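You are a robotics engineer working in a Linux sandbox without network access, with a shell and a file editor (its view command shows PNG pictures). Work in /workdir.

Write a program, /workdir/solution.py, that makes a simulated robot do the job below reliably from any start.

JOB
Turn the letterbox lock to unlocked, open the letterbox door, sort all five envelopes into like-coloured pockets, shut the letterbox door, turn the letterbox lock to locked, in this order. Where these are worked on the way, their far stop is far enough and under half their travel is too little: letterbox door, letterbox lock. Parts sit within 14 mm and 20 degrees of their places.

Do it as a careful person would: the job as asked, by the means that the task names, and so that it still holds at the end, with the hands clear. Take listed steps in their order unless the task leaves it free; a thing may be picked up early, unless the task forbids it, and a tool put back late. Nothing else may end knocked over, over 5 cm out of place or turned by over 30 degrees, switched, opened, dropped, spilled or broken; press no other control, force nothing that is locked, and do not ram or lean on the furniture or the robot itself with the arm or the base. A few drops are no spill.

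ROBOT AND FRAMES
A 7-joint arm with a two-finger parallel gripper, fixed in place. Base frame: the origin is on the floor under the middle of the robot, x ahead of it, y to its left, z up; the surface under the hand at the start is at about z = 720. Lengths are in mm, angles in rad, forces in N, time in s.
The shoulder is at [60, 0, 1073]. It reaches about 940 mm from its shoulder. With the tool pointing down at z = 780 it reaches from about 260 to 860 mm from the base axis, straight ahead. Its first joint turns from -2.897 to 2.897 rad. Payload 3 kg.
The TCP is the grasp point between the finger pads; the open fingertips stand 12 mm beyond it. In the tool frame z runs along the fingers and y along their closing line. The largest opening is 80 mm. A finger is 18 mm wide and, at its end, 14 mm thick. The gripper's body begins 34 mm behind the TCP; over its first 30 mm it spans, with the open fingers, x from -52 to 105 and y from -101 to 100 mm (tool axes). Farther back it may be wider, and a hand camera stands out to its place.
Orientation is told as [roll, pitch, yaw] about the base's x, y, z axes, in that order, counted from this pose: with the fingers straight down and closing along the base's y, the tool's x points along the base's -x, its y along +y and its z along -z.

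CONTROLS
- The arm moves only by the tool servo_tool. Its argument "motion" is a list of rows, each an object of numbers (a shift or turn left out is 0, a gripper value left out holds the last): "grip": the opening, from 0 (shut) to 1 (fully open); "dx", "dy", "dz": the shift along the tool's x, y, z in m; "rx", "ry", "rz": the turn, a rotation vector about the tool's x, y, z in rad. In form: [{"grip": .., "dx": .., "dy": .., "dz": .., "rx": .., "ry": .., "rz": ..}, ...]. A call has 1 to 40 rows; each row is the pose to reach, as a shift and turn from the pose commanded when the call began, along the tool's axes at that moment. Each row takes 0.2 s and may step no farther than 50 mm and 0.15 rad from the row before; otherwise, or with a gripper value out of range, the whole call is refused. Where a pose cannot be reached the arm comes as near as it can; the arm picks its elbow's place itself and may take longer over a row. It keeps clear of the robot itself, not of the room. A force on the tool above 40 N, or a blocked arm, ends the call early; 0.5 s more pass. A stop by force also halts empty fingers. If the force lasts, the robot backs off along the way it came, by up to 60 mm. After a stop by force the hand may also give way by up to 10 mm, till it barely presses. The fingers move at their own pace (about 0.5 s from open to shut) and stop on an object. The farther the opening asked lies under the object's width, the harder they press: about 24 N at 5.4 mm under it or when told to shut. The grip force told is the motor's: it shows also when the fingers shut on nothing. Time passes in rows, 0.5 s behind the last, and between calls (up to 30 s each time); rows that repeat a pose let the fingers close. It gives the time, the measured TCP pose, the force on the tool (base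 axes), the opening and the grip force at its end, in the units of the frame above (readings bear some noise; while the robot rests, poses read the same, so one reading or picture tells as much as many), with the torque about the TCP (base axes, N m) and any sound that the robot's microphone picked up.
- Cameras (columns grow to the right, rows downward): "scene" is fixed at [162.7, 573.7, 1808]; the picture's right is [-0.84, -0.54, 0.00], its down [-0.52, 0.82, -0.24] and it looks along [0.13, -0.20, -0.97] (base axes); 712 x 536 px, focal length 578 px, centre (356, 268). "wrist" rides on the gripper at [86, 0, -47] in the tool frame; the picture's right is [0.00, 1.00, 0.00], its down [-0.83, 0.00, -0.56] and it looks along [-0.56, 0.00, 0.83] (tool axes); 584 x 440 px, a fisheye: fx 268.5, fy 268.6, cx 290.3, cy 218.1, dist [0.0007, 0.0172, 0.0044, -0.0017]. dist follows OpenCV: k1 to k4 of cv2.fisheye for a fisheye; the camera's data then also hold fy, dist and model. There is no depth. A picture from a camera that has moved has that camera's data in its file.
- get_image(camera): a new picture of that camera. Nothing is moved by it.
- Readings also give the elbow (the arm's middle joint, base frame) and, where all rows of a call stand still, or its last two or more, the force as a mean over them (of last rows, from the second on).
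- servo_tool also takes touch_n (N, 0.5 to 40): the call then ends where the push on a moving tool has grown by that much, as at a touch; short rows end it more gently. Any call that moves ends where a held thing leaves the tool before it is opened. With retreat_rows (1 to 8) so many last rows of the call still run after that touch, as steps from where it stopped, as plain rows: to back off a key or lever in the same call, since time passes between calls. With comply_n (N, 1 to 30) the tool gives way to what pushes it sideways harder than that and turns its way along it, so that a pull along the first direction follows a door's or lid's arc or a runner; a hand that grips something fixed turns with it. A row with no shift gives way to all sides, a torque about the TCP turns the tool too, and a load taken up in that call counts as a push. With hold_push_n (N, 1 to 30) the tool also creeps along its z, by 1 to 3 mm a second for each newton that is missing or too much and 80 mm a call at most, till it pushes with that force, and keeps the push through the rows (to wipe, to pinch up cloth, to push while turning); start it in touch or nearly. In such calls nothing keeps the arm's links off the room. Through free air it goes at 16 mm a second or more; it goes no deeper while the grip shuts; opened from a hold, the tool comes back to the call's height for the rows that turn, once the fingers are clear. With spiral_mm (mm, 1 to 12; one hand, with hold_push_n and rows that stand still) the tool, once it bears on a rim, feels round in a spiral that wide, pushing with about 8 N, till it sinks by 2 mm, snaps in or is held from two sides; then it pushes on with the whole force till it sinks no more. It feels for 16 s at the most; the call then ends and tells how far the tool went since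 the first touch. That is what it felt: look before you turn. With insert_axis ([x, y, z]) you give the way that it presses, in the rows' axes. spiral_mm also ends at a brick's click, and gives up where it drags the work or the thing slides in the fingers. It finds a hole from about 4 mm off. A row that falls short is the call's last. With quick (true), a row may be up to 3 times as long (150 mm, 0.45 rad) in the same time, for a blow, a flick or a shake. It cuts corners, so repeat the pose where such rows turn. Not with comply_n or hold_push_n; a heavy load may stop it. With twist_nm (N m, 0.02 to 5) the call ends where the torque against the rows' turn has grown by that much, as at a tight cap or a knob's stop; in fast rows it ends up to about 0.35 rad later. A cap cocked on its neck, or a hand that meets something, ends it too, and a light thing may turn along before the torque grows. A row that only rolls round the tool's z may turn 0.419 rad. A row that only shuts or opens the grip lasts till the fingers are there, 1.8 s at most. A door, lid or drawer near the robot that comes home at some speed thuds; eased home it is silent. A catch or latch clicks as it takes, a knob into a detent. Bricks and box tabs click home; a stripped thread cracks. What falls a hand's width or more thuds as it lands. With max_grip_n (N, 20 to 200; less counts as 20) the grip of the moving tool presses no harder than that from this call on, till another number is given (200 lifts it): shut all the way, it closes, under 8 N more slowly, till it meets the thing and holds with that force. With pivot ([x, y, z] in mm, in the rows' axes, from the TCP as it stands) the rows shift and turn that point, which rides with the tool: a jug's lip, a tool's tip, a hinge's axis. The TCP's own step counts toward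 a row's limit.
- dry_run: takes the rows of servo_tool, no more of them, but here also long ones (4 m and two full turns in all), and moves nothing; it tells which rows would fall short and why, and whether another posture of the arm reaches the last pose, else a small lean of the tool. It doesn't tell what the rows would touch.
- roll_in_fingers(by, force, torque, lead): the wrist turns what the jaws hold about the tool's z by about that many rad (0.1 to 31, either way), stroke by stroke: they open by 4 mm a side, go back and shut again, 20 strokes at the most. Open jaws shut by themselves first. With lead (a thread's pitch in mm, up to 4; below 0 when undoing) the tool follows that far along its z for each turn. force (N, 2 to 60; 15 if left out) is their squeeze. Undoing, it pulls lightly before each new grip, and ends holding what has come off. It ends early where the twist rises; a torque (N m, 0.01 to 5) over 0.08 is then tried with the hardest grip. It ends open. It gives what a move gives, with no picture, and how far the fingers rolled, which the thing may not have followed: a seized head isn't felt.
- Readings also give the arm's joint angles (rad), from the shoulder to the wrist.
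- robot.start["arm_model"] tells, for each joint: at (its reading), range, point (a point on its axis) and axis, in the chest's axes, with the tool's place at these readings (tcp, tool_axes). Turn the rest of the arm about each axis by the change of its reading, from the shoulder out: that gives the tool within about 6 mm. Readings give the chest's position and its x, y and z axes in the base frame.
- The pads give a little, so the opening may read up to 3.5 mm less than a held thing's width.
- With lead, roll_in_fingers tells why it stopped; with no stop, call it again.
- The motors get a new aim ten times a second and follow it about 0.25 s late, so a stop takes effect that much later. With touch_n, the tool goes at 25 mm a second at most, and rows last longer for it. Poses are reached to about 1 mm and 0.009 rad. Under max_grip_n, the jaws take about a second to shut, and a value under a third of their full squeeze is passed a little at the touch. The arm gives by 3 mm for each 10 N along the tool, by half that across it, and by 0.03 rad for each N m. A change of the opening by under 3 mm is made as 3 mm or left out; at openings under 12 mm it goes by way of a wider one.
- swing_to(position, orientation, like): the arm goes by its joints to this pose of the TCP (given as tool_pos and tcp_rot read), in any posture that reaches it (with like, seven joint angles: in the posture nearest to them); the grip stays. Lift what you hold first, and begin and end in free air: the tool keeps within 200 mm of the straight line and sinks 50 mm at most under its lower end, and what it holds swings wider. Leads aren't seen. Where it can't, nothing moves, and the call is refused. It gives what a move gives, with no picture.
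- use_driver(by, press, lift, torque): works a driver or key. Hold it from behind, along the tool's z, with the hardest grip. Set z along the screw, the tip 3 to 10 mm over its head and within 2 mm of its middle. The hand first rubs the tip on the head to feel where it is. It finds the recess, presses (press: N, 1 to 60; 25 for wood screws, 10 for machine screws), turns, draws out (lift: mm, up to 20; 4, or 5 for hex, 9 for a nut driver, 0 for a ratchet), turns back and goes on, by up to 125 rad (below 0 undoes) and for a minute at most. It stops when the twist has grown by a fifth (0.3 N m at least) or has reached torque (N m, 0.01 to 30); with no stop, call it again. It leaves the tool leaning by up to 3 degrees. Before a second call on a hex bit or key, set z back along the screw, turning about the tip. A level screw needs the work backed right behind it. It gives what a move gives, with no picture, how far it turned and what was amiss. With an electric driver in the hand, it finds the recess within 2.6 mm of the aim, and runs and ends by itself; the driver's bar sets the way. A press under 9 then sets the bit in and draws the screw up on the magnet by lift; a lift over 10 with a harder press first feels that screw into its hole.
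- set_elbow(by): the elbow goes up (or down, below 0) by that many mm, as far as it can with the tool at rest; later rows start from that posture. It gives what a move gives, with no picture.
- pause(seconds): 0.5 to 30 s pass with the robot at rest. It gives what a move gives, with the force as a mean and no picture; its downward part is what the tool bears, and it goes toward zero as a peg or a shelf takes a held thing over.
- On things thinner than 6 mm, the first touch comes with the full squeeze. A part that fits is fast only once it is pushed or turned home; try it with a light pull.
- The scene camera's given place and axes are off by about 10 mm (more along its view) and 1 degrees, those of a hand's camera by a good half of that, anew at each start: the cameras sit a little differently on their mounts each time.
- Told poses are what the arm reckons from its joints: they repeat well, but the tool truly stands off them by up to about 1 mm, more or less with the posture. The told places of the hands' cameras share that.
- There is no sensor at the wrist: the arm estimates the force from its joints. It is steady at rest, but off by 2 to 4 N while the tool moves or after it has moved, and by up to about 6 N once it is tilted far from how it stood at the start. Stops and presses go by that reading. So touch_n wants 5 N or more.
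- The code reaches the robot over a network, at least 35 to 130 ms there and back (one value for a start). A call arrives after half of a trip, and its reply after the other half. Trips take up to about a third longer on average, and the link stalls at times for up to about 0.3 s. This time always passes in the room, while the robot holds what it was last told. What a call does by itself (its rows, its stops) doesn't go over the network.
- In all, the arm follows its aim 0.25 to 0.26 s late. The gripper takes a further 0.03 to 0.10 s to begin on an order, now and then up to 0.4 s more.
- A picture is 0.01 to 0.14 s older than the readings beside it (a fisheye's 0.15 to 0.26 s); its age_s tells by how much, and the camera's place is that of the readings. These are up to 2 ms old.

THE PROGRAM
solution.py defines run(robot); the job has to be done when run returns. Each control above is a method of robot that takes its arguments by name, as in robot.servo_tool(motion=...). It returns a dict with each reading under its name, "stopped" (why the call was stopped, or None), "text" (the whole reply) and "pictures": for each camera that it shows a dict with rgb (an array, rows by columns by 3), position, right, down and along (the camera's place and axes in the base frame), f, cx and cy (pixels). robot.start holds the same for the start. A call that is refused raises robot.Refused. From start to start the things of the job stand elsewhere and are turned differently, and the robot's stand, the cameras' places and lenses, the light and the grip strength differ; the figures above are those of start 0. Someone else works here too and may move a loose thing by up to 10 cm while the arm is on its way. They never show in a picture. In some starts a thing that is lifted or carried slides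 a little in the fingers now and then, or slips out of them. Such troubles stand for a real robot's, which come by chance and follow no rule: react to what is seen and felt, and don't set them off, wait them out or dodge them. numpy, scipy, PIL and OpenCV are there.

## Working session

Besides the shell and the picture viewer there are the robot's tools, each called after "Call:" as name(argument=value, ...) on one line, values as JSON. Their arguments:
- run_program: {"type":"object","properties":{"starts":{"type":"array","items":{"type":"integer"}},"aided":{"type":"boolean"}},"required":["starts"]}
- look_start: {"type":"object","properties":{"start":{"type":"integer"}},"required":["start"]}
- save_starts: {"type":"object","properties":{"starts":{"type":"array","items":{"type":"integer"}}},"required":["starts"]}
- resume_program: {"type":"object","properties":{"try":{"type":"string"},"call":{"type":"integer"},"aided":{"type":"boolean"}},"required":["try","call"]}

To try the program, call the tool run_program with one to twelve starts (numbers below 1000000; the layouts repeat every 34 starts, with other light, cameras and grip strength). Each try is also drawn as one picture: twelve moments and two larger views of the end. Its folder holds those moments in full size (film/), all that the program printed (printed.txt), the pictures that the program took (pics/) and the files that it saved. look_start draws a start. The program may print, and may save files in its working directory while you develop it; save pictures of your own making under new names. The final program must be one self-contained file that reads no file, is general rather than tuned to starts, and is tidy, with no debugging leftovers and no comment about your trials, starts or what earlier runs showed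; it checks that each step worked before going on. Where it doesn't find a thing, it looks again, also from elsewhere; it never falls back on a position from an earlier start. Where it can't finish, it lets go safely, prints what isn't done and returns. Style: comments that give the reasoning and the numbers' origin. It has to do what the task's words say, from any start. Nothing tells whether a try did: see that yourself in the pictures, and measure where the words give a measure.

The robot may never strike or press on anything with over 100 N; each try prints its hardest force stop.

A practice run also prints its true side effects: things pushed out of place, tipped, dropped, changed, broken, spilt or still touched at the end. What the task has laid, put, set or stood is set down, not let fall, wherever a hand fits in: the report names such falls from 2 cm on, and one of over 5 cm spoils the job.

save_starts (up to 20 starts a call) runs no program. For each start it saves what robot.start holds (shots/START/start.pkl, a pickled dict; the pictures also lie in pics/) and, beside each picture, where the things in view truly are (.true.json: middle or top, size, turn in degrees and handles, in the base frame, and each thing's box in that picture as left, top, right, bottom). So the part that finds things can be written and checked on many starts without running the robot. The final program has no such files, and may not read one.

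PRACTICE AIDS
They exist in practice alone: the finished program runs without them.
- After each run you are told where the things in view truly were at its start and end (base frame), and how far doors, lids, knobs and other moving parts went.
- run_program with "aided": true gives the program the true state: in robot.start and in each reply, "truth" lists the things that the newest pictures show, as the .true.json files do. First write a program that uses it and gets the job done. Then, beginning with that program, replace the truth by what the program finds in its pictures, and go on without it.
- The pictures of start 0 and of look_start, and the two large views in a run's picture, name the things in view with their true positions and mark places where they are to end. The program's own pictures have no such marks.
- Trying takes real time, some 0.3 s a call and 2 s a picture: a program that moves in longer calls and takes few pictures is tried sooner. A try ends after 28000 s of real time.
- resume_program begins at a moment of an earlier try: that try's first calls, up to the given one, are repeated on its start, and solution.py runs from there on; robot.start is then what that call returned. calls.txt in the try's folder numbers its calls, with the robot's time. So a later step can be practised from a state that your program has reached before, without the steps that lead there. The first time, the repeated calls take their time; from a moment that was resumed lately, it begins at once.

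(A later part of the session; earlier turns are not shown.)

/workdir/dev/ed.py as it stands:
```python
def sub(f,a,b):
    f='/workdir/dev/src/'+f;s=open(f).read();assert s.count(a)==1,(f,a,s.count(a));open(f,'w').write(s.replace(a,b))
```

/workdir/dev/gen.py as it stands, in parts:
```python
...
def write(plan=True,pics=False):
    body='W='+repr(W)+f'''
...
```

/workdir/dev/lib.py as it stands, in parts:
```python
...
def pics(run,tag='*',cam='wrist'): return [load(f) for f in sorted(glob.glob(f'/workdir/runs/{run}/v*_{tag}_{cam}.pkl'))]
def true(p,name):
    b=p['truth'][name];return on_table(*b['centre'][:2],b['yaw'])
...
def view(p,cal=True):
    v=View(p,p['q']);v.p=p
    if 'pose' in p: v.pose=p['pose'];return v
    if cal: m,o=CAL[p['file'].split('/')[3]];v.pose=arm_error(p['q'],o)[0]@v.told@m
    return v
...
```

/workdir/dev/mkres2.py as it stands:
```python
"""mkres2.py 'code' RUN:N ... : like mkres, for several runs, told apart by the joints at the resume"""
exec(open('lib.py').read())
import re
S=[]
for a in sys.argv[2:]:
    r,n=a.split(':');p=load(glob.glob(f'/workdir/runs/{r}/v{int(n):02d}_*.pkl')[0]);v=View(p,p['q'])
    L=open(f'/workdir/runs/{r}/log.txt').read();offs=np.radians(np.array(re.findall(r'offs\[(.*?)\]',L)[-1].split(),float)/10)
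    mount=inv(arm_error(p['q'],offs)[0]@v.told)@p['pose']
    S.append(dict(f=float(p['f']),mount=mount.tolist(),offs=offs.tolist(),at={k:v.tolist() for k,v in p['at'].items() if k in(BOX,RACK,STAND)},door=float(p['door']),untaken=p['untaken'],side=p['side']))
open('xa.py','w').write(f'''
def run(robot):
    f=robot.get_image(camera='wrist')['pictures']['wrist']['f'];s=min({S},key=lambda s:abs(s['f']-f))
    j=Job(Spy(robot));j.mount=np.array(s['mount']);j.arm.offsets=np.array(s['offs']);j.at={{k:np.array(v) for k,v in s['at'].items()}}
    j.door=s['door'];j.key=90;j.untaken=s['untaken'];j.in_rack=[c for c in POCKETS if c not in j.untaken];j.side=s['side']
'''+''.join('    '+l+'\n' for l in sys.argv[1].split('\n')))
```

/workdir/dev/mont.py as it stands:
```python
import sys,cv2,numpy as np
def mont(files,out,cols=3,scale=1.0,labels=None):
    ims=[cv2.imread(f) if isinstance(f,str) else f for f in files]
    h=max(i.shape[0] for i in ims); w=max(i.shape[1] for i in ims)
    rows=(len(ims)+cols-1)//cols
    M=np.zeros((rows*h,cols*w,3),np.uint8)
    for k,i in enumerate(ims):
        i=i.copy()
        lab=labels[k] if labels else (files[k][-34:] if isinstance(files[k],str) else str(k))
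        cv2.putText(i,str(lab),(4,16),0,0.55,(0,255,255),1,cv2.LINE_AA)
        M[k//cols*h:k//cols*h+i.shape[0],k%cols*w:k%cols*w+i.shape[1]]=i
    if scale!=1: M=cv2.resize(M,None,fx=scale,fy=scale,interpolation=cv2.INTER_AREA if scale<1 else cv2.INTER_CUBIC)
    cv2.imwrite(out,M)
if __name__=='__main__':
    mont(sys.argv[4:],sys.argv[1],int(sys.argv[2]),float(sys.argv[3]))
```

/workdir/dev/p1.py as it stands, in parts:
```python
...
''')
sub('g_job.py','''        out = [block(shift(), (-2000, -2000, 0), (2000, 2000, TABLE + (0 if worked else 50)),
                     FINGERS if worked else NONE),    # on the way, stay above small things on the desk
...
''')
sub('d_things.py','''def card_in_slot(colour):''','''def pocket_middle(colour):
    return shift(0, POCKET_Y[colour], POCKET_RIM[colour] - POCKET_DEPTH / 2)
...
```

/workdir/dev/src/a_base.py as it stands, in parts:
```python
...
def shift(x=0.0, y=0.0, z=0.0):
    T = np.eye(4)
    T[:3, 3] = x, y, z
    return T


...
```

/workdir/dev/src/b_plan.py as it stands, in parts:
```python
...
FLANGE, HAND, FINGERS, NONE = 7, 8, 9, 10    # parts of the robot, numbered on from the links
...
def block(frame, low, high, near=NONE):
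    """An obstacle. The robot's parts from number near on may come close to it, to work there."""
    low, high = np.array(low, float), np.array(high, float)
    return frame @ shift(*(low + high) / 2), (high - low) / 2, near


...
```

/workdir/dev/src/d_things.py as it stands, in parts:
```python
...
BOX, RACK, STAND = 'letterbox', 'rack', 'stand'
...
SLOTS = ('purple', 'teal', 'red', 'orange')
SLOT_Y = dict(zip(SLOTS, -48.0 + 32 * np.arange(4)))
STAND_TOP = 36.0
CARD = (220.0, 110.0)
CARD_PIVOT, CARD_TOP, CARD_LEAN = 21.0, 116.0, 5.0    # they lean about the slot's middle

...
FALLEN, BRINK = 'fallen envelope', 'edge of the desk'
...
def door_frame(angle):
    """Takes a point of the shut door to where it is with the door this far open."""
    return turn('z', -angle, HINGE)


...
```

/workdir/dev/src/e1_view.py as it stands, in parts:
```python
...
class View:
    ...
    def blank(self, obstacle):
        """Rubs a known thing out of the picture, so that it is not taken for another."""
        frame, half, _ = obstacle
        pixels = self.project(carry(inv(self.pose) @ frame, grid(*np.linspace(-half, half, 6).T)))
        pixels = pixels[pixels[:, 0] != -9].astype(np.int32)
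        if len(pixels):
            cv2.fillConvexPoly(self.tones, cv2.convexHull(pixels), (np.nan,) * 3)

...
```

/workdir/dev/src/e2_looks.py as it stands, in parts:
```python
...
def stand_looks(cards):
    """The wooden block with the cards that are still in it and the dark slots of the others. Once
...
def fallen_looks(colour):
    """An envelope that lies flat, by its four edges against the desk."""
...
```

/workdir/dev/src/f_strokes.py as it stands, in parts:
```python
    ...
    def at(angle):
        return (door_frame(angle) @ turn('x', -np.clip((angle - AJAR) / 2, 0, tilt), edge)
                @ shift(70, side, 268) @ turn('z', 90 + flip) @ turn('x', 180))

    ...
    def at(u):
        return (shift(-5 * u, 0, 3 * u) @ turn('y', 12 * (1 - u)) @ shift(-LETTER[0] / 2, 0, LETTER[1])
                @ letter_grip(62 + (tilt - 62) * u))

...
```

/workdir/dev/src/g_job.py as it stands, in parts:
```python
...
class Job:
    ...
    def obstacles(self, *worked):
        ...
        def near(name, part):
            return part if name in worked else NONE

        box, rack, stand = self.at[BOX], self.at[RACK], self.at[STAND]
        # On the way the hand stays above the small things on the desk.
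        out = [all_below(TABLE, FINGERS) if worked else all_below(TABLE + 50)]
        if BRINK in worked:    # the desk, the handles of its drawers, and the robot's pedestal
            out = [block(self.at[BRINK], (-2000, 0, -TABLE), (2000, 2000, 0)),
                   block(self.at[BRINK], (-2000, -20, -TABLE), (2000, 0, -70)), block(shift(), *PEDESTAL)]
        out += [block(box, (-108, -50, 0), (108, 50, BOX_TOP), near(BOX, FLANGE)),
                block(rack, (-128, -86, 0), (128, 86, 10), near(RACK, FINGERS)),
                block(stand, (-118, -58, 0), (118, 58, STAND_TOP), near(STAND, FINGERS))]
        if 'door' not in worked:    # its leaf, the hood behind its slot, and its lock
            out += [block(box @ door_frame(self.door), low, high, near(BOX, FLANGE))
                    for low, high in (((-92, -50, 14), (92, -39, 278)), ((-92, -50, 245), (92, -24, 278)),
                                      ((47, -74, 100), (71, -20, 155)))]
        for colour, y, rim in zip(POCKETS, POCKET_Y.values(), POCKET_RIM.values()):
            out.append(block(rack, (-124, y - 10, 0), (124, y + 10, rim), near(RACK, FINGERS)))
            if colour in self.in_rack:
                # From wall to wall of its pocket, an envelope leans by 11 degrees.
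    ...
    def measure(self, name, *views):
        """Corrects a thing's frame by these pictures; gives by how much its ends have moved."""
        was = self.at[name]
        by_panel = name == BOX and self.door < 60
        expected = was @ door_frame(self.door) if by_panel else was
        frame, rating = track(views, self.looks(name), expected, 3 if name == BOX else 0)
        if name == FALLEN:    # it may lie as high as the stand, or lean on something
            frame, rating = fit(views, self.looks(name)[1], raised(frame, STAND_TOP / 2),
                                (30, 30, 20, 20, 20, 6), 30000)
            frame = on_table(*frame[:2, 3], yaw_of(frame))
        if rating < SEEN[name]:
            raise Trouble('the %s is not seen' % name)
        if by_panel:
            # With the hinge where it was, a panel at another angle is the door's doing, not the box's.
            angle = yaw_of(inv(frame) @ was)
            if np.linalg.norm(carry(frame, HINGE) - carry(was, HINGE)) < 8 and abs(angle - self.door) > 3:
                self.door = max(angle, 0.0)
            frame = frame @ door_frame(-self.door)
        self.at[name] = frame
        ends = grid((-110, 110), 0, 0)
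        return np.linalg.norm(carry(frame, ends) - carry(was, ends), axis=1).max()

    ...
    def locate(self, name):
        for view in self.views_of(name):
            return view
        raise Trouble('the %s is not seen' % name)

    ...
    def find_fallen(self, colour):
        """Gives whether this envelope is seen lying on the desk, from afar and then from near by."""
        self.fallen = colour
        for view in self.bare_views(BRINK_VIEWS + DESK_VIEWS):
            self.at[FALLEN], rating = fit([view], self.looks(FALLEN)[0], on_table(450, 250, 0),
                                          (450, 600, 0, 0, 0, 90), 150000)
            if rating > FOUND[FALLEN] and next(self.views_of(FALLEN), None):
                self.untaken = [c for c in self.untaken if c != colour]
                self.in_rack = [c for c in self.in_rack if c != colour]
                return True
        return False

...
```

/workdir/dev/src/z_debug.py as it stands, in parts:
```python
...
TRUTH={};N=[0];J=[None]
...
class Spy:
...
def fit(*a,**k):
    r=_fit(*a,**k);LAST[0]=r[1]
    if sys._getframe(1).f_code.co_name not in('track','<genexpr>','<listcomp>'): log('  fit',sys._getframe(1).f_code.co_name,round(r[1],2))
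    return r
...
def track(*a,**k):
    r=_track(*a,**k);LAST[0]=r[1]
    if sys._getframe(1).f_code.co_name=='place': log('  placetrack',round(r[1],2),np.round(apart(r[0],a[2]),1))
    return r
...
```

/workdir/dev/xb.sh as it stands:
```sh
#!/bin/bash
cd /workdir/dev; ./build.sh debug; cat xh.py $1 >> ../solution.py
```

View /workdir/runs/064_start59/film.png

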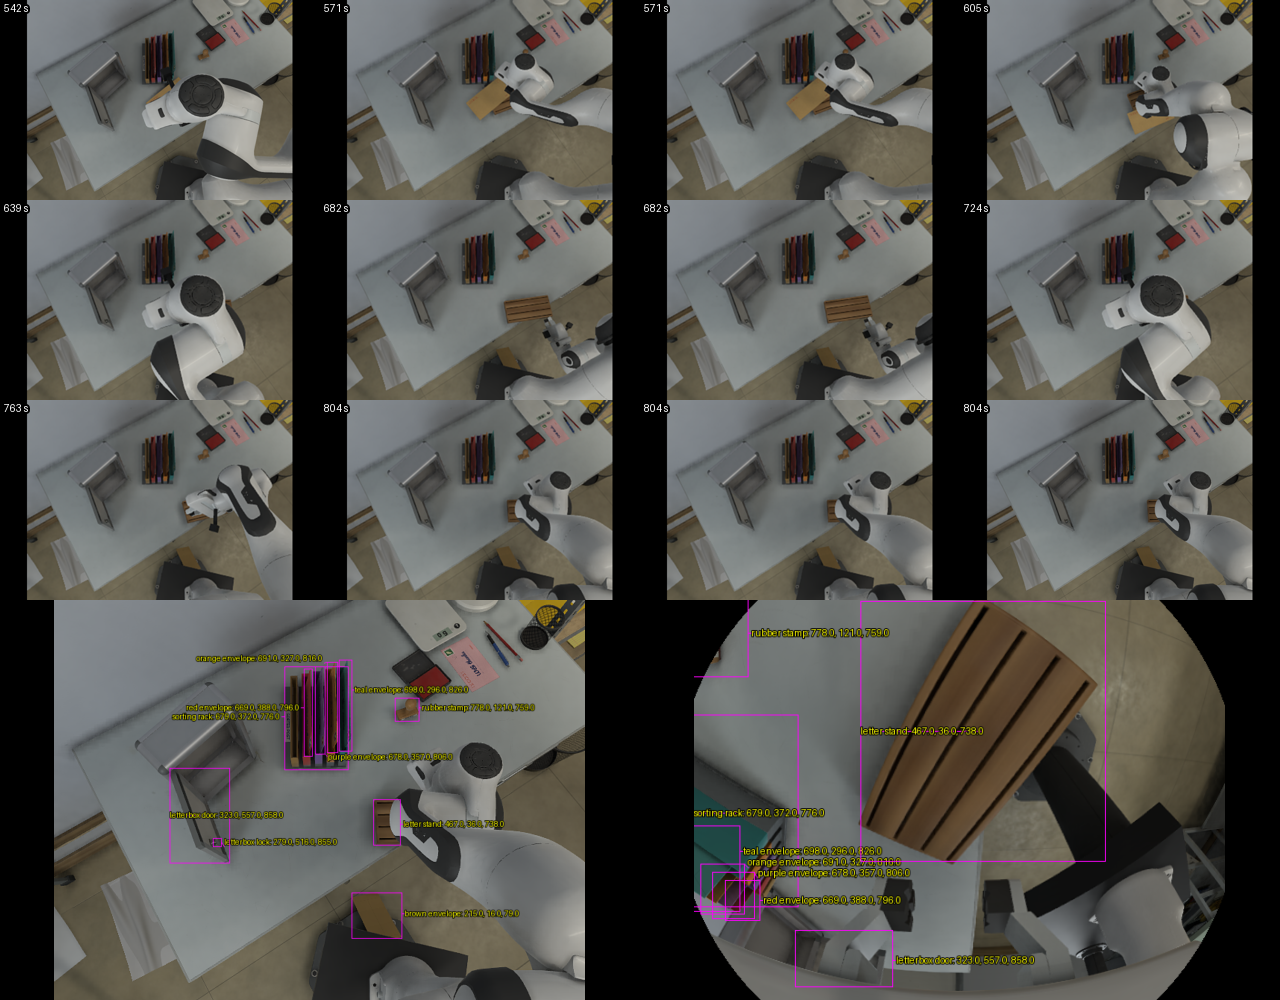

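```bash
cd /workdir/dev; cat lib.py | head -40; ls ../runs/0{57,58,59,60,61,62,63,64}_*/v*{findfallen-viewsof,drag-locate}*.pkl | wc -l; ls -t *.py | head -8; cat $(ls -t *.py | grep -v '^x' | grep -v solution | head -1)
```

```text
import sys,glob,pickle,time,os
for f in 'a_base b_plan c_arm d_things e1_view e2_looks f_strokes g_job'.split(): exec(open(f'/workdir/dev/src/{f}.py').read())
from mont import mont
np.set_printoptions(precision=1,suppress=True,linewidth=200)
def load(f):
    p=pickle.load(open(f,'rb'));p['rgb']=cv2.imread(f[:-3]+'png')[...,::-1];p['tag']=f.split('/')[-1].split('_')[1];p['file']=f;return p
def pics(run,tag='*',cam='wrist'): return [load(f) for f in sorted(glob.glob(f'/workdir/runs/{run}/v*_{tag}_{cam}.pkl'))]
def true(p,name):
    b=p['truth'][name];return on_table(*b['centre'][:2],b['yaw'])
RUNS=sorted({f.split('/')[3] for f in glob.glob('/workdir/runs/0*/v0[89]_door6_wrist.pkl')})
def save(name,ims,cols,scale=1):
    h=max(i.shape[0] for i in ims);w=max(i.shape[1] for i in ims);ims=[np.pad(np.clip(i,0,255).astype(np.uint8) if i.ndim==3 else np.clip(i,0,255).astype(np.uint8)[...,None].repeat(3,2),((0,h-i.shape[0]+2),(0,w-i.shape[1]+2),(0,0))) for i in ims]
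    ims+=[0*ims[0]]*(-len(ims)%cols);o=np.vstack([np.hstack(ims[i:i+cols]) for i in range(0,len(ims),cols)])
    cv2.imwrite('/workdir/dev/'+name,cv2.resize(o[...,::-1],None,fx=scale,fy=scale,interpolation=cv2.INTER_AREA if scale<1 else cv2.INTER_CUBIC))
def ticks(im,xs,ys,step=10,gain=1):
    im=np.clip(im*gain,0,255).astype(np.uint8).copy();o=im.copy()
    for vals,ax in((xs,0),(ys,1)):
        for u in range(int(np.ceil(min(vals)/step))*step,int(max(vals))+1,step):
            c=int(round((u-vals[0])/(vals[1]-vals[0])));cv2.line(o,*(((c,0),(c,9999)) if ax==0 else((0,c),(9999,c))),(255,255,0) if u%(5*step)==0 else(0,255,255),1)
            if u%(2*step)==0:
                for I in(im,o): cv2.putText(I,str(u),(c-8,im.shape[0]-3) if ax==0 else(0,c+4),0,.35,(255,0,0),1)
    return cv2.addWeighted(im,.78,o,.22,0)
CAL=pickle.load(open('/workdir/dev/cal.pkl','rb')) if os.path.exists('/workdir/dev/cal.pkl') else {}
def view(p,cal=True):
    v=View(p,p['q']);v.p=p
    if 'pose' in p: v.pose=p['pose'];return v
    if cal: m,o=CAL[p['file'].split('/')[3]];v.pose=arm_error(p['q'],o)[0]@v.told@m
    return v
def px(v,T,pts): return v.project(carry(inv(v.pose)@T,pts))
169
xa.py
r7.py
r6.py
mkres2.py
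r4.py
xinj.py
r5.py
r3.py
exec(open('off.py').read())
def jb(p):
    j=Job(R);j.at=dict(p['at']);j.door=p['door'];j.untaken=[];j.side=p['side'];j.in_rack=list(POCKETS[1:4]);return j
def one(r):
    P=[p for p in pics(r) if 'deskviews' in p['tag'] and 'findfallen' in p['tag']];o=r[4:];B=None;seen=set();last=None
    for p in P:
        c='teal' if 'brown' in p['untaken'] else 'brown';key=(c,*(p['hand'][:3,3]/15).round(),*p['hand'][:3,0].round(1))
        if key in seen: continue
        seen.add(key);t=p['truth'][c+' envelope'];v=view(p)
        for th in jb(p).obstacles()[1:]: v.blank(th)
        if B is None:
            B,q=fit([v],brink_looks(),turn('z',-60)@on_table(-450,380,0),(300,300,0,0,0,45),100000,(450,-380,0));o+=f' B{q:.2f} {-inv(B)[:2,3].round()}'
        if c!=last: o+=f"\n    {c} z{t['centre'][2]-720:.0f}:";last=c
        T,q=fit([v],fallen_looks(c)[0],B@shift(600,320),(580,320,0,0,0,90),100000);o+=f" {q:.2f}/{np.linalg.norm(T[:2,3]-t['centre'][:2]):.0f}"
    return o
for o in Pool(2).map(one,[d.split('/')[-1] for d in sorted(glob.glob('/workdir/runs/05[89]*')+glob.glob('/workdir/runs/06[12]*')) if '058_start47' not in d]): print(o)ls: cannot access '../runs/057_*/v*drag-locate*.pkl': No such file or directory
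ls: cannot access '../runs/061_*/v*drag-locate*.pkl': No such file or directory
ls: cannot access '../runs/062_*/v*drag-locate*.pkl': No such file or directory
```

```bash
cd /workdir/dev; cat off.py; cat r4.py; echo; cat r5.py; echo; cat r6.py; nproc; ls ../runs/0{57,58,59,60,61,62,63,64}_*/v*{findfallen-viewsof,drag-locate}*.pkl 2>/dev/null| cut -d/ -f3 | sort | uniq -c
```

```text
exec(open('/workdir/dev/lib.py').read())
import layouts,sys
from multiprocessing import Pool
class R:
    start={'joint angles':[1.335,0.012,0.014,2.231,0.0,0.899,1.351],'tool_pos':[175.3,513.5,1006.3],'tcp_rot':[0,0,0],'opening':80}
def job(s):
    l=layouts.poses(s);j=Job(R);j.at={n:on_table(*l[k][:2],np.degrees(l[k][2])) for n,k in((BOX,'box'),(RACK,'rack'),(STAND,'stand'))};j.door=112;return j
exec(open('off.py').read())
def one(a):
    s,c=a;P=pics(f'059_start{s}');P=[p for p in P if 'findbrink' in p['tag'] and ('brown' in p['untaken'])==(c=='teal')];p=P[0]
    j=Job(R);j.at=dict(p['at']);j.door=p['door'];j.untaken=[];j.side=p['side'];j.in_rack=list(POCKETS[1:4]);j.fallen=c
    v=view(p);v.blank(block(j.at[FALLEN],(-125,-70,0),(125,70,2)));j.at[BRINK],r=fit([v],brink_looks(),turn('z',-60)@on_table(-450,380,0),(400,300,0,0,0,45),100000,(450,-380,0))
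    o=f'{s} {c} brink {r:.2f} d{-inv(j.at[BRINK])[:2,3]} {yaw_of(j.at[BRINK]):.1f}';end=size_of(c)[0]/2
    grips=[edge_grip(end-20,GRIP_DEPTH,0),edge_grip(end-12,14,-20),edge_grip(12-end,14,20)];place=inv(j.at[BRINK])@j.at[FALLEN];t=time.time();rim=carry(j.at[FALLEN],outline(-107,107,-52,52)+5*Z);o+=str([(i,int((distance_to(b,rim)<0).sum())) for i,b in enumerate(j.obstacles()) if i and distance_to(b,rim).min()<0])
    for k in range(5):
        o+=f'\n   at {place[:2,3]} {yaw_of(place):.0f}'
        if j.best_lift(place,grips): o+=' LIFT';break
        for n,goal in enumerate(j.places_for_fallen(place,grips)):
            m,i,q=j.arm.choose([j.at[BRINK]@dragging_stroke(place,goal,y) for y in range(0,360,45)],j.obstacles(STAND),3.6)
            if q is not None: o+=f' n{n} merit {m:.1f}';break
        else: o+=' STUCK';break
        place=goal
    return o+f' {time.time()-t:.0f}s'
for o in Pool(2).map(one,((45,'brown'),(51,'brown'),(59,'brown'),(49,'brown'))): print(o)

exec(open('off.py').read())
def one(r):
    o=r
    for p in [p for p in pics(r) if 'findbrink' in p['tag']][1::2][:3]:
        j=Job(R);j.at=dict(p['at']);j.door=p['door'];j.untaken=[];j.side=p['side'];j.in_rack=list(POCKETS[1:4]);v=view(p)
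        for t in j.obstacles()[1:]+[block(j.at[FALLEN],(-125,-70,0),(125,70,2))]: v.blank(t)
        T,q=fit([v],brink_looks(),turn('z',-60)@on_table(-450,380,0),(300,300,0,0,0,45),100000,(450,-380,0));o+=f' | {q:.2f} {-inv(T)[:2,3]} {yaw_of(T):.1f}'
    return o
for o in Pool(2).map(one,[d.split('/')[-1] for d in sorted(glob.glob('/workdir/runs/05[78]*'))]): print(o)

exec(open('off.py').read())
def one(r):
    o=r;seen=set()
    for p in pics(r):
        if 'viewsof' not in p['tag'] or not('fallen' in p['tag'] or 'drag' in p['tag']): continue
        key=tuple((p['hand'][:3,3]/15).round())
        if key in seen or len(seen)>3: continue
        seen.add(key);c='teal' if 'brown' in p['untaken'] else 'brown';t=p['truth'][c+' envelope'];v=view(p)
        T,q=track([v],fallen_looks(c),p['at'][FALLEN]);U,q2=fit([v],fallen_looks(c)[1],T@shift(z=18),(30,30,20,20,20,6),30000)
        o+=f" |{c[0]} z{t['centre'][2]-720:.0f} {q:.2f}/{np.linalg.norm(T[:2,3]-t['centre'][:2]):.0f} {q2:.2f}/{np.linalg.norm(U[:2,3]-t['centre'][:2]):.0f}"
    return o
for o in Pool(2).map(one,[d.split('/')[-1] for d in sorted(glob.glob('/workdir/runs/05[789]*')+glob.glob('/workdir/runs/06[012]*')) if '058_start47' not in d]): print(o)
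2
      3 057_start54
      3 057_start56
     18 057_start57
      3 057_start62
      4 057_start66
      3 058_start41
      5 058_start47
      8 058_start54
      7 058_start56
      5 058_start60
     52 058_start62
      2 059_start43
      3 059_start45
      3 059_start49
      5 059_start51
      2 059_start53
      3 059_start59
      2 059_start63
      3 060_start45
      6 061_start51
     21 062_start59
      2 063_start51
      6 064_start59
```

```bash
cd /workdir/dev; cat > r8.py <<'E'
exec(open('off.py').read())
def one(r):
    o=r;seen=set()
    for p in pics(r):
        if 'viewsof' not in p['tag'] or not('fallen' in p['tag'] or 'drag' in p['tag']): continue
        key=tuple((p['hand'][:3,3]/15).round())
        if key in seen or len(seen)>4: continue
        seen.add(key);c='teal' if 'brown' in p['untaken'] else 'brown';t=p['truth'][c+' envelope'];v=view(p)
        S=true(p,'letter stand');v.blank(block(S,(-118,-58,0),(118,58,STAND_TOP)))
        T,q=track([v],fallen_looks(c),p['at'][FALLEN]);U,q2=fit([v],fallen_looks(c)[1],T@shift(z=18),(30,30,20,20,20,6),30000)
        o+=f"\n    {c[0]} z{t['centre'][2]-720:.0f} planar {q:.2f}/{np.linalg.norm(T[:2,3]-t['centre'][:2]):.0f} 6dof {q2:.2f}/{np.linalg.norm(U[:2,3]-t['centre'][:2]):.0f} z{U[2,3]-720:.0f} dstand {np.linalg.norm(S[:2,3]-t['centre'][:2]):.0f}"
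    return o
for o in Pool(2).map(one,[d.split('/')[-1] for d in sorted(glob.glob('/workdir/runs/05[789]*')+glob.glob('/workdir/runs/06[0124]*')) if '058_start47' not in d]): print(o)
E
OMP_NUM_THREADS=1 timeout 560 python r8.py
```

```text
multiprocessing.pool.RemoteTraceback: 
"""
Traceback (most recent call last):
  File "/workdir/dev/r8.py", line 9, in one
    S=true(p,'letter stand');v.blank(block(S,(-118,-58,0),(118,58,STAND_TOP)))
  File "<string>", line 9, in true
KeyError: 'letter stand'
"""

The above exception was the direct cause of the following exception:

Traceback (most recent call last):
  File "/workdir/dev/r8.py", line 13, in <module>
    for o in Pool(2).map(one,[d.split('/')[-1] for d in sorted(glob.glob('/workdir/runs/05[789]*')+glob.glob('/workdir/runs/06[0124]*')) if '058_start47' not in d]): print(o)
             ~~~~~~~~~~~^^^^^^^^^^^^^^^^^^^^^^^^^^^^^^^^^^^^^^^^^^^^^^^^^^^^^^^^^^^^^^^^^^^^^^^^^^^^^^^^^^^^^^^^^^^^^^^^^^^^^^^^^^^^^^^^^^^^^^^^^^^^^^^^^^^^^^^^^^^^
KeyError: 'letter stand'
```

```bash
cd /workdir/dev; sed -i "s/S=true(p,'letter stand');/S=true(p,'letter stand') if 'letter stand' in p['truth'] else p['at'][STAND];/; s/for o in Pool(2).map(one/for o in Pool(2).imap(one/; s/print(o)/print(o,flush=True)/" r8.py; OMP_NUM_THREADS=1 timeout 560 python r8.py
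```

```text
057_start54
    b z18 planar 0.57/4 6dof 0.76/4 z17 dstand 224
    b z18 planar 0.61/3 6dof 0.77/5 z20 dstand 224
    b z18 planar 0.62/4 6dof 0.76/4 z20 dstand 224
057_start56
    b z23 planar 0.58/3 6dof 0.73/0 z24 dstand 187
    b z23 planar 0.55/4 6dof 0.74/1 z27 dstand 187
057_start57
    b z65 planar 0.33/59 6dof 0.43/60 z30 dstand 171
    b z65 planar 0.35/126 6dof 0.39/133 z5 dstand 171
    b z65 planar 0.36/61 6dof 0.37/58 z35 dstand 171
    b z65 planar 0.25/62 6dof 0.43/61 z38 dstand 171
    b z65 planar 0.34/60 6dof 0.38/58 z20 dstand 171
057_start60
057_start62
    b z0 planar 0.86/4 6dof 0.89/2 z1 dstand 238
    b z0 planar 0.86/4 6dof 0.89/1 z1 dstand 238
057_start66
    t z19 planar 0.75/2 6dof 0.86/1 z20 dstand 214
    t z10 planar 0.83/4 6dof 0.92/1 z10 dstand 215
    b z0 planar 0.93/1 6dof 0.93/0 z-2 dstand 385
058_start41
    b z0 planar 0.90/3 6dof 0.91/4 z-1 dstand 320
058_start54
    t z1 planar 0.92/2 6dof 0.92/2 z-2 dstand 226
    t z1 planar 0.93/2 6dof 0.93/3 z-1 dstand 297
    t z1 planar 0.64/1 6dof 0.64/1 z-2 dstand 226
    t z1 planar 0.92/2 6dof 0.93/2 z-2 dstand 239
    b z0 planar 0.89/1 6dof 0.89/1 z-2 dstand 420
058_start56
    t z55 planar 0.38/30 6dof 0.59/50 z23 dstand 114
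    t z55 planar 0.45/50 6dof 0.51/43 z33 dstand 114
    b z0 planar 0.92/2 6dof 0.92/2 z-2 dstand 307
    b z0 planar 0.90/4 6dof 0.91/3 z-0 dstand 333
058_start60
    b z-720 planar 0.17/903 6dof 0.19/914 z15 dstand 1146
    b z-720 planar 0.18/891 6dof 0.21/893 z8 dstand 1146
    b z-720 planar 0.15/928 6dof 0.20/954 z36 dstand 1146
    b z-720 planar 0.27/1454 6dof 0.34/1463 z9 dstand 1146
    b z-720 planar 0.34/1438 6dof 0.41/1439 z-2 dstand 1146
058_start62
    b z42 planar 0.32/20 6dof 0.63/2 z38 dstand 48
    b z42 planar 0.31/6 6dof 0.63/2 z38 dstand 48
    b z42 planar 0.35/728 6dof 0.52/730 z3 dstand 48
    b z42 planar 0.47/776 6dof 0.58/775 z20 dstand 48
    b z42 planar 0.32/8 6dof 0.63/3 z38 dstand 48
059_start41
059_start43
    b z0 planar 0.90/1 6dof 0.92/1 z-0 dstand 255
    b z0 planar 0.88/2 6dof 0.89/2 z1 dstand 295
059_start45
    b z36 planar 0.53/3 6dof 0.63/3 z26 dstand 120
    b z36 planar 0.52/3 6dof 0.64/2 z26 dstand 120
059_start49
    b z26 planar 0.56/1 6dof 0.64/2 z21 dstand 115
    b z0 planar 0.91/3 6dof 0.91/3 z-0 dstand 166
059_start51
    b z36 planar 0.45/7 6dof 0.75/1 z37 dstand 101
    b z36 planar 0.46/16 6dof 0.69/2 z38 dstand 101
    b z36 planar 0.45/4 6dof 0.75/1 z36 dstand 101
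059_start53
    b z0 planar 0.89/2 6dof 0.90/2 z-2 dstand 514
    b z0 planar 0.87/2 6dof 0.87/2 z-2 dstand 527
059_start59
    b z36 planar 0.49/26 6dof 0.69/1 z34 dstand 117
059_start63
    b z0 planar 0.93/2 6dof 0.93/2 z-2 dstand 256
    b z0 planar 0.88/1 6dof 0.88/1 z-1 dstand 302
060_start45
    b z36 planar 0.52/3 6dof 0.64/3 z28 dstand 120
    b z0 planar 0.92/2 6dof 0.93/1 z1 dstand 307
061_start51
    b z36 planar 0.38/887 6dof 0.51/881 z25 dstand 101
    b z36 planar 0.44/934 6dof 0.52/936 z-2 dstand 101
    b z36 planar 0.46/871 6dof 0.56/866 z35 dstand 101
    b z36 planar 0.35/887 6dof 0.49/888 z-2 dstand 101
062_start59
    b z36 planar 0.40/714 6dof 0.54/715 z21 dstand 117
    b z36 planar 0.43/763 6dof 0.58/767 z19 dstand 117
    b z36 planar 0.39/710 6dof 0.53/711 z17 dstand 117
    b z36 planar 0.29/668 6dof 0.38/638 z11 dstand 117
    b z36 planar 0.20/628 6dof 0.31/622 z38 dstand 117
064_start59
    b z36 planar 0.28/133 6dof 0.29/133 z-1 dstand 117
    b z22 planar 0.43/8 6dof 0.65/11 z2 dstand 104
    b z-638 planar 0.22/159 6dof 0.27/173 z31 dstand 254
    b z-639 planar 0.22/247 6dof 0.25/254 z26 dstand 263
    b z-641 planar 0.22/266 6dof 0.28/262 z9 dstand 270
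```

```bash
cd /workdir/dev; cat > r9.py <<'E'
exec(open('off.py').read())
def one(r):
    o=r;seen=set()
    for p in pics(r):
        if 'viewsof' not in p['tag'] or not('fallen' in p['tag'] or 'drag' in p['tag']): continue
        key=tuple((p['hand'][:3,3]/15).round())
        c='teal' if 'brown' in p['untaken'] else 'brown';t=p['truth'][c+' envelope'];v=view(p)
        S=true(p,'letter stand') if 'letter stand' in p['truth'] else p['at'][STAND]
        if key in seen or len(seen)>4 or np.linalg.norm(S[:2,3]-p['hand'][:2,3])>260: continue
        seen.add(key)
        T,q=track([v],stand_looks([c for c in SLOTS if c in p['untaken']]),p['at'][STAND])
        o+=f"\n    {c[0]} z{t['centre'][2]-720:.0f} stand {q:.2f}/{np.linalg.norm(T[:2,3]-S[:2,3]):.0f} was {np.linalg.norm(p['at'][STAND][:2,3]-S[:2,3]):.0f} dstand {np.linalg.norm(S[:2,3]-t['centre'][:2]):.0f}"
    return o
for o in Pool(2).imap(one,[d.split('/')[-1] for d in sorted(glob.glob('/workdir/runs/05[789]*')+glob.glob('/workdir/runs/06[01234]*')) if '058_start47' not in d]): print(o,flush=True)
E
OMP_NUM_THREADS=1 timeout 560 python r9.py
```

```text
057_start54
    b z18 stand 0.39/9 was 2 dstand 224
    b z18 stand 0.39/9 was 2 dstand 224
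057_start56
    b z23 stand 0.31/24 was 0 dstand 187
    b z23 stand 0.67/6 was 0 dstand 187
057_start57
    b z65 stand 0.73/1 was 1 dstand 171
    b z65 stand 0.23/1 was 1 dstand 171
    b z65 stand 0.57/2 was 1 dstand 171
    b z65 stand 0.70/1 was 1 dstand 171
    b z65 stand 0.65/18 was 1 dstand 171
057_start60
057_start62
    b z0 stand 0.64/13 was 2 dstand 238
    b z0 stand 0.64/13 was 2 dstand 238
057_start66
    t z19 stand 0.91/3 was 1 dstand 214
    t z10 stand 0.80/5 was 1 dstand 215
058_start41
058_start54
    t z1 stand 0.69/4 was 1 dstand 226
    t z1 stand 0.83/5 was 20 dstand 239
    b z0 stand 0.85/10 was 20 dstand 261
058_start56
    t z55 stand 0.89/1 was 2 dstand 114
    t z55 stand 0.65/2 was 2 dstand 114
058_start60
    b z-720 stand 0.18/2 was 1 dstand 1146
058_start62
    b z42 stand 0.31/4 was 1 dstand 48
    b z42 stand 0.29/1 was 1 dstand 48
    b z42 stand 0.28/21 was 1 dstand 48
    b z42 stand 0.34/3 was 1 dstand 48
    b z42 stand 0.30/1 was 1 dstand 48
059_start41
059_start43
    b z0 stand 0.85/7 was 1 dstand 255
059_start45
    b z36 stand 0.48/21 was 3 dstand 120
    b z36 stand 0.48/20 was 3 dstand 120
059_start49
    b z26 stand 0.64/5 was 2 dstand 115
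    b z0 stand 0.78/6 was 2 dstand 166
059_start51
    b z36 stand 0.59/1 was 1 dstand 101
    b z36 stand 0.56/1 was 1 dstand 101
    b z36 stand 0.59/2 was 1 dstand 101
059_start53
059_start59
    b z36 stand 0.51/14 was 1 dstand 117
059_start63
    b z0 stand 0.50/7 was 2 dstand 256
060_start45
    b z36 stand 0.48/18 was 3 dstand 120
061_start51
062_start59
063_start51
    b z36 stand 0.58/3 was 1 dstand 101
    b z0 stand 0.85/1 was 1 dstand 214
064_start59
    b z36 stand 0.28/116 was 114 dstand 117
    b z22 stand 0.20/81 was 114 dstand 104
    b z-638 stand 0.16/89 was 208 dstand 254
    b z-639 stand 0.09/179 was 199 dstand 263
    b z-641 stand 0.10/146 was 189 dstand 270
```

```bash
cd /workdir/dev; PYTHONPATH=. python - <<'E'
from ed import sub
sub('g_job.py',"""        expected = was @ door_frame(self.door) if by_panel else was
""","""        expected = was @ door_frame(self.door) if by_panel else was
        if name == FALLEN:    # the bare stand is much like the letter in size and colour
            views[0].blank(block(self.at[STAND], *STAND_BLOCK))
""")
sub('g_job.py',"block(stand, (-118, -58, 0), (118, 58, STAND_TOP), near(STAND, FINGERS))]","block(stand, *STAND_BLOCK, near(STAND, FINGERS))]")
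sub('d_things.py',"STAND_TOP = 36.0\n","STAND_TOP = 36.0\nSTAND_BLOCK = (-118, -58, 0), (118, 58, STAND_TOP)\n")
sub('g_job.py',"""        self.fallen = colour
        for view""","""        self.fallen = colour
        with suppress(Trouble):    # if the envelope hides the stand, that is taken to be where it was
            self.locate(STAND)
        for view""")
E
python - <<'E'
s=open('/workdir/dev/mkres2.py').read()
s=s.replace("S.append(dict(f=float(p['f']),","S.append(dict(cam=np.array(p['position']).tolist(),box=p['truth']['letterbox']['centre'],")
s=s.replace("f=robot.get_image(camera='wrist')['pictures']['wrist']['f'];s=min({S},key=lambda s:abs(s['f']-f))","Spy(robot).get_image(camera='scene');b=TRUTH['letterbox']['centre'];s=min({S},key=lambda s:np.linalg.norm(np.subtract(s['box'],b)))")
open('/workdir/dev/mkres2.py','w').write(s)
E
python mkres2.py "j.in_rack.remove('brown');print(j.attempt(j.sort,'brown'))" 059_start59:40; ./xb.sh xa.py; tail -5 xa.py | cut -c1-200
```

```text
def run(robot):
    Spy(robot).get_image(camera='scene');b=TRUTH['letterbox']['centre'];s=min([{'cam': [388.8, 272.8, 1261.3], 'box': [488.0, 601.0, 866.0], 'mount': [[0.9999955028514057, 0.0026908140011336233, -0.00
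    j=Job(Spy(robot));j.mount=np.array(s['mount']);j.arm.offsets=np.array(s['offs']);j.at={k:np.array(v) for k,v in s['at'].items()}
    j.door=s['door'];j.key=90;j.untaken=s['untaken'];j.in_rack=[c for c in POCKETS if c not in j.untaken];j.side=s['side']
    j.in_rack.remove('brown');print(j.attempt(j.sort,'brown'))
```

Call:
resume_program(try="059_start59", call=330, aided=true)

```text
start 59: the program crashed; ended at 542 s after 1 calls; force stops 0; side effects: none; picture: runs/065_start59/film.png
truly, at the start (base frame, mm): letterbox lock middle [527.0, 535.0, 863.0], turned to 0.0 degrees (shut 0.0, open 90.0); letterbox door middle [466.0, 564.0, 858.0], turned to 0.0 degrees (shut 0.0, open 112.0); sorting rack middle [679.0, 372.0, 776.0], turned -166.0 degrees; red envelope middle [536.0, 158.0, 781.0], turned -56.0 degrees; purple envelope middle [483.0, 123.0, 781.0], turned -56.0 degrees; orange envelope middle [562.0, 176.0, 781.0], turned -56.0 degrees; teal envelope middle [509.0, 141.0, 781.0], turned -56.0 degrees; letter stand middle [520.0, 148.0, 738.0], turned -56.0 degrees; rubber stamp middle [778.0, 121.0, 759.0], turned -57.0 degrees
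truly, at the end (base frame, mm): letterbox lock middle [279.0, 516.0, 855.0], turned to 89.2 degrees (shut 0.0, open 90.0); letterbox door middle [323.0, 557.0, 858.0], turned to 111.9 degrees (shut 0.0, open 112.0); sorting rack middle [679.0, 372.0, 776.0], turned -166.0 degrees; brown envelope middle [483.0, 258.0, 756.0], turned -38.0 degrees; red envelope middle [669.0, 388.0, 796.0], turned -166.0 degrees; purple envelope middle [678.0, 357.0, 806.0], turned -166.0 degrees; orange envelope middle [691.0, 327.0, 816.0], turned -166.0 degrees; teal envelope middle [698.0, 296.0, 826.0], turned -166.0 degrees
truly, parts that move: letterbox lock turns from 0 (shut) to 90 (open) degrees: 0 at the start, 0 to 89.2 on the way, 89.2 at the end; letterbox door turns from 0 (shut) to 112 (open) degrees: 0 at the start, 0 to 111.9 on the way, 111.9 at the end
Traceback (most recent call last):
  File "solution.py", line 1802, in run
    Spy(robot).get_image(camera='scene');b=TRUTH['letterbox']['centre'];s=min([{'cam': [388.8, 272.8, 1261.3], 'box': [488.0, 601.0, 866.0], 'mount': [[0.9999955028514057, 0.0026908140011336233, -0.0013236530846829613, 4.744107505332909], [-0.0026977504083409943, 0.999982525089567, -0.005258992256948922, -0.01188309919466235], [0.0013094815424097282, 0.005262528399307256, 0.9999853036175554, -2.9319637446149045], [0.0, 0.0, 0.0, 1.0]], 'offs': [0.0, 0.00017453292519943296, -0.00034906585039886593, 0.0005235987755982988, -0.0, -0.00017453292519943296, 0.0], 'at': {'letterbox': [[0.8470254658904235, 0.5315523117559652, 0.0, 486.0071025452683], [-0.5315523117559652, 0.8470254658904236, 0.0, 599.7588030780465], [0.0, 0.0, 1.0, 719.8629832363576], [0.0, 0.0, 0.0, 1.0]], 'rack': [[-0.9712970568585484, 0.23786976970166282, 0.0, 675.5166842239307],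 [-0.23786976970166282, -0.9712970568585484, 0.0, 371.54935157755074], [0.0, 0.0, 1.0, 720.0], [0.0, 0.0, 0.0, 1.0]], 'stand': [[0.5519975330766496, 0.8338457432147108, 0.0, 517.8485232421491], [-0.8338457432147107, 0.5519975330766496, 0.0, 146.28284247127084], [0.0, 0.0, 1.0, 720.0], [0.0, 0.0, 0.0, 1.0]]}, 'door': 112.0, 'untaken': [], 'side': 1}],key=lambda s:np.linalg.norm(np.subtract(s['box'],b)))
                                           ~~~~~^^^^^^^^^^^^^
KeyError: 'letterbox'
```

```bash
cd /workdir/dev; sed -i "s/p\['truth'\]\['letterbox'\]/p['truth']['sorting rack']/; s/TRUTH\['letterbox'\]/TRUTH['sorting rack']/" mkres2.py; python mkres2.py "j.in_rack.remove('brown');print(j.attempt(j.sort,'brown'))" 059_start59:40; ./xb.sh xa.py
```

```text
(no output)
```

Call:
resume_program(try="059_start59", call=330, aided=true)

```text
start 59: the program ran to its end; ended at 1061 s after 365 calls; force stops 0; side effects: letter on the floor; picture: runs/066_start59/film.png
truly, at the start (base frame, mm): letterbox lock middle [527.0, 535.0, 863.0], turned to 0.0 degrees (shut 0.0, open 90.0); letterbox door middle [466.0, 564.0, 858.0], turned to 0.0 degrees (shut 0.0, open 112.0); sorting rack middle [679.0, 372.0, 776.0], turned -166.0 degrees; red envelope middle [536.0, 158.0, 781.0], turned -56.0 degrees; purple envelope middle [483.0, 123.0, 781.0], turned -56.0 degrees; orange envelope middle [562.0, 176.0, 781.0], turned -56.0 degrees; teal envelope middle [509.0, 141.0, 781.0], turned -56.0 degrees; letter stand middle [520.0, 148.0, 738.0], turned -56.0 degrees; rubber stamp middle [778.0, 121.0, 759.0], turned -57.0 degrees
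truly, at the end (base frame, mm): letterbox lock middle [279.0, 516.0, 855.0], turned to 89.2 degrees (shut 0.0, open 90.0); letterbox door middle [323.0, 557.0, 858.0], turned to 111.9 degrees (shut 0.0, open 112.0); sorting rack middle [679.0, 372.0, 776.0], turned -166.0 degrees; brown envelope middle [255.0, 40.0, 39.0], turned -105.0 degrees; red envelope middle [669.0, 388.0, 796.0], turned -166.0 degrees; purple envelope middle [678.0, 357.0, 806.0], turned -166.0 degrees; orange envelope middle [691.0, 327.0, 816.0], turned -166.0 degrees; teal envelope middle [698.0, 296.0, 826.0], turned -166.0 degrees
truly, parts that move: letterbox lock turns from 0 (shut) to 90 (open) degrees: 0 at the start, 0 to 89.2 on the way, 89.2 at the end; letterbox door turns from 0 (shut) to 112 (open) degrees: 0 at the start, 0 to 111.9 on the way, 111.9 at the end
it was lost on the way
```

```bash
cd /workdir/runs; cut -c1-220 066_start59/log.txt | head -70
```

```text
look v00_findfallen-locate-viewsof t548 op80.0 box[488.0, 601.0, 866.0] -32.0 0 door 111.9 lock 89.2
  measure stand q0.63 moved 2.0 err[ 1.2 -2.3  0. ] -0.1 door 112.0
look v01_findfallen-bareviews-deskviews t553 op80.0 box[488.0, 601.0, 866.0] -32.0 0 door 111.9 lock 89.2
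  fit find_fallen 0.66
look v02_findfallen-viewsof t559 op80.0 box[488.0, 601.0, 866.0] -32.0 0 door 111.9 lock 89.2
  fit measure 0.7
  measure fallen envelope q0.70 moved 10.0 err[-0.  -0.1  0. ] 0.5 door 112.0
  find_fallen True err[-0.  -0.1  0. ] 0.5 [[483.0, 258.0, 756.0], -38.0, 1]
look v03_pickup-findbrink-bareviews-deskviews t563 op80.0 box[488.0, 601.0, 866.0] -32.0 0 door 111.9 lock 89.2
  fit find_brink 0.81
  find_brink d [-404.3  328.8] yaw -45.1
  way brown 0 (None, None)
  way brown 1.8 (0, (0, 7, 32))
  way brown 2.5 (0, (180, 7, 32))
STOP pick_up.drag.move.f stopped in row 26: the force on the tool changed by as much as was asked; the commanded pose now lie [-0.4, -1.0, -0.1] [498.5, 246.7, 769.2]
look v04_pickup-drag-locate-viewsof t619 op80.0 box[488.0, 601.0, 866.0] -32.0 0 door 111.9 lock 89.2
  fit measure 0.34
TROUBLE pick_up.drag.locate.views_of measure the fallen envelope is not seen 0.34
look v05_pickup-drag-locate-viewsof t626 op80.0 box[488.0, 601.0, 866.0] -32.0 0 door 111.9 lock 89.2
  fit measure 0.23
TROUBLE pick_up.drag.locate.views_of measure the fallen envelope is not seen 0.23
look v06_pickup-drag-locate-viewsof t630 op80.0 box[488.0, 601.0, 866.0] -32.0 0 door 111.9 lock 89.2
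  fit measure 0.28
TROUBLE pick_up.drag.locate.views_of measure the fallen envelope is not seen 0.28
TROUBLE pick_up.drag locate the fallen envelope is not seen 0.28
look v07_findfallen-locate-viewsof t637 op80.0 box[488.0, 601.0, 866.0] -32.0 0 door 111.9 lock 89.2
  measure stand q0.94 moved 1.1 err[ 0.8 -1.4  0. ] -0.4 door 112.0
look v08_findfallen-bareviews-deskviews t642 op80.0 box[488.0, 601.0, 866.0] -32.0 0 door 111.9 lock 89.2
  fit find_fallen 0.57
look v09_findfallen-bareviews-deskviews t646 op80.0 box[488.0, 601.0, 866.0] -32.0 0 door 111.9 lock 89.2
  fit find_fallen 0.67
look v10_findfallen-viewsof t656 op80.0 box[488.0, 601.0, 866.0] -32.0 0 door 111.9 lock 89.2
  fit measure 0.3
TROUBLE find_fallen.views_of measure the fallen envelope is not seen 0.3
look v11_findfallen-viewsof t663 op80.0 box[488.0, 601.0, 866.0] -32.0 0 door 111.9 lock 89.2
  fit measure 0.44
TROUBLE find_fallen.views_of measure the fallen envelope is not seen 0.44
look v12_findfallen-viewsof t667 op80.0 box[488.0, 601.0, 866.0] -32.0 0 door 111.9 lock 89.2
  fit measure 0.39
TROUBLE find_fallen.views_of measure the fallen envelope is not seen 0.39
look v13_findfallen-bareviews-deskviews t674 op80.0 box[488.0, 601.0, 866.0] -32.0 0 door 111.9 lock 89.2
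  fit find_fallen 0.62
look v14_findfallen-viewsof t682 op80.0 box[488.0, 601.0, 866.0] -32.0 0 door 111.9 lock 89.2
  fit measure 0.49
TROUBLE find_fallen.views_of measure the fallen envelope is not seen 0.49
look v15_findfallen-viewsof t690 op80.0 box[488.0, 601.0, 866.0] -32.0 0 door 111.9 lock 89.2
  fit measure 0.59
TROUBLE find_fallen.views_of measure the fallen envelope is not seen 0.59
look v16_findfallen-viewsof t695 op80.0 box[488.0, 601.0, 866.0] -32.0 0 door 111.9 lock 89.2
  fit measure 0.55
TROUBLE find_fallen.views_of measure the fallen envelope is not seen 0.55
look v17_findfallen-bareviews-deskviews t704 op80.0 box[488.0, 601.0, 866.0] -32.0 0 door 111.9 lock 89.2
  fit find_fallen 0.52
look v18_findfallen-bareviews-deskviews t708 op80.0 box[488.0, 601.0, 866.0] -32.0 0 door 111.9 lock 89.2
  fit find_fallen 0.65
look v19_findfallen-viewsof t717 op80.0 box[488.0, 601.0, 866.0] -32.0 0 door 111.9 lock 89.2
  fit measure 0.5
TROUBLE find_fallen.views_of measure the fallen envelope is not seen 0.5
look v20_findfallen-viewsof t724 op80.0 box[488.0, 601.0, 866.0] -32.0 0 door 111.9 lock 89.2
  fit measure 0.61
TROUBLE find_fallen.views_of measure the fallen envelope is not seen 0.61
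look v21_findfallen-viewsof t730 op80.0 box[488.0, 601.0, 866.0] -32.0 0 door 111.9 lock 89.2
  fit measure 0.44
TROUBLE find_fallen.views_of measure the fallen envelope is not seen 0.44
look v22_findfallen-bareviews-deskviews t736 op80.0 box[488.0, 601.0, 866.0] -32.0 0 door 111.9 lock 89.2
  fit find_fallen 0.66
look v23_findfallen-viewsof t746 op80.0 box[488.0, 601.0, 866.0] -32.0 0 door 111.9 lock 89.2
  fit measure 0.54
TROUBLE find_fallen.views_of measure the fallen envelope is not seen 0.54
look v24_findfallen-viewsof t753 op80.0 box[488.0, 601.0, 866.0] -32.0 0 door 111.9 lock 89.2
```

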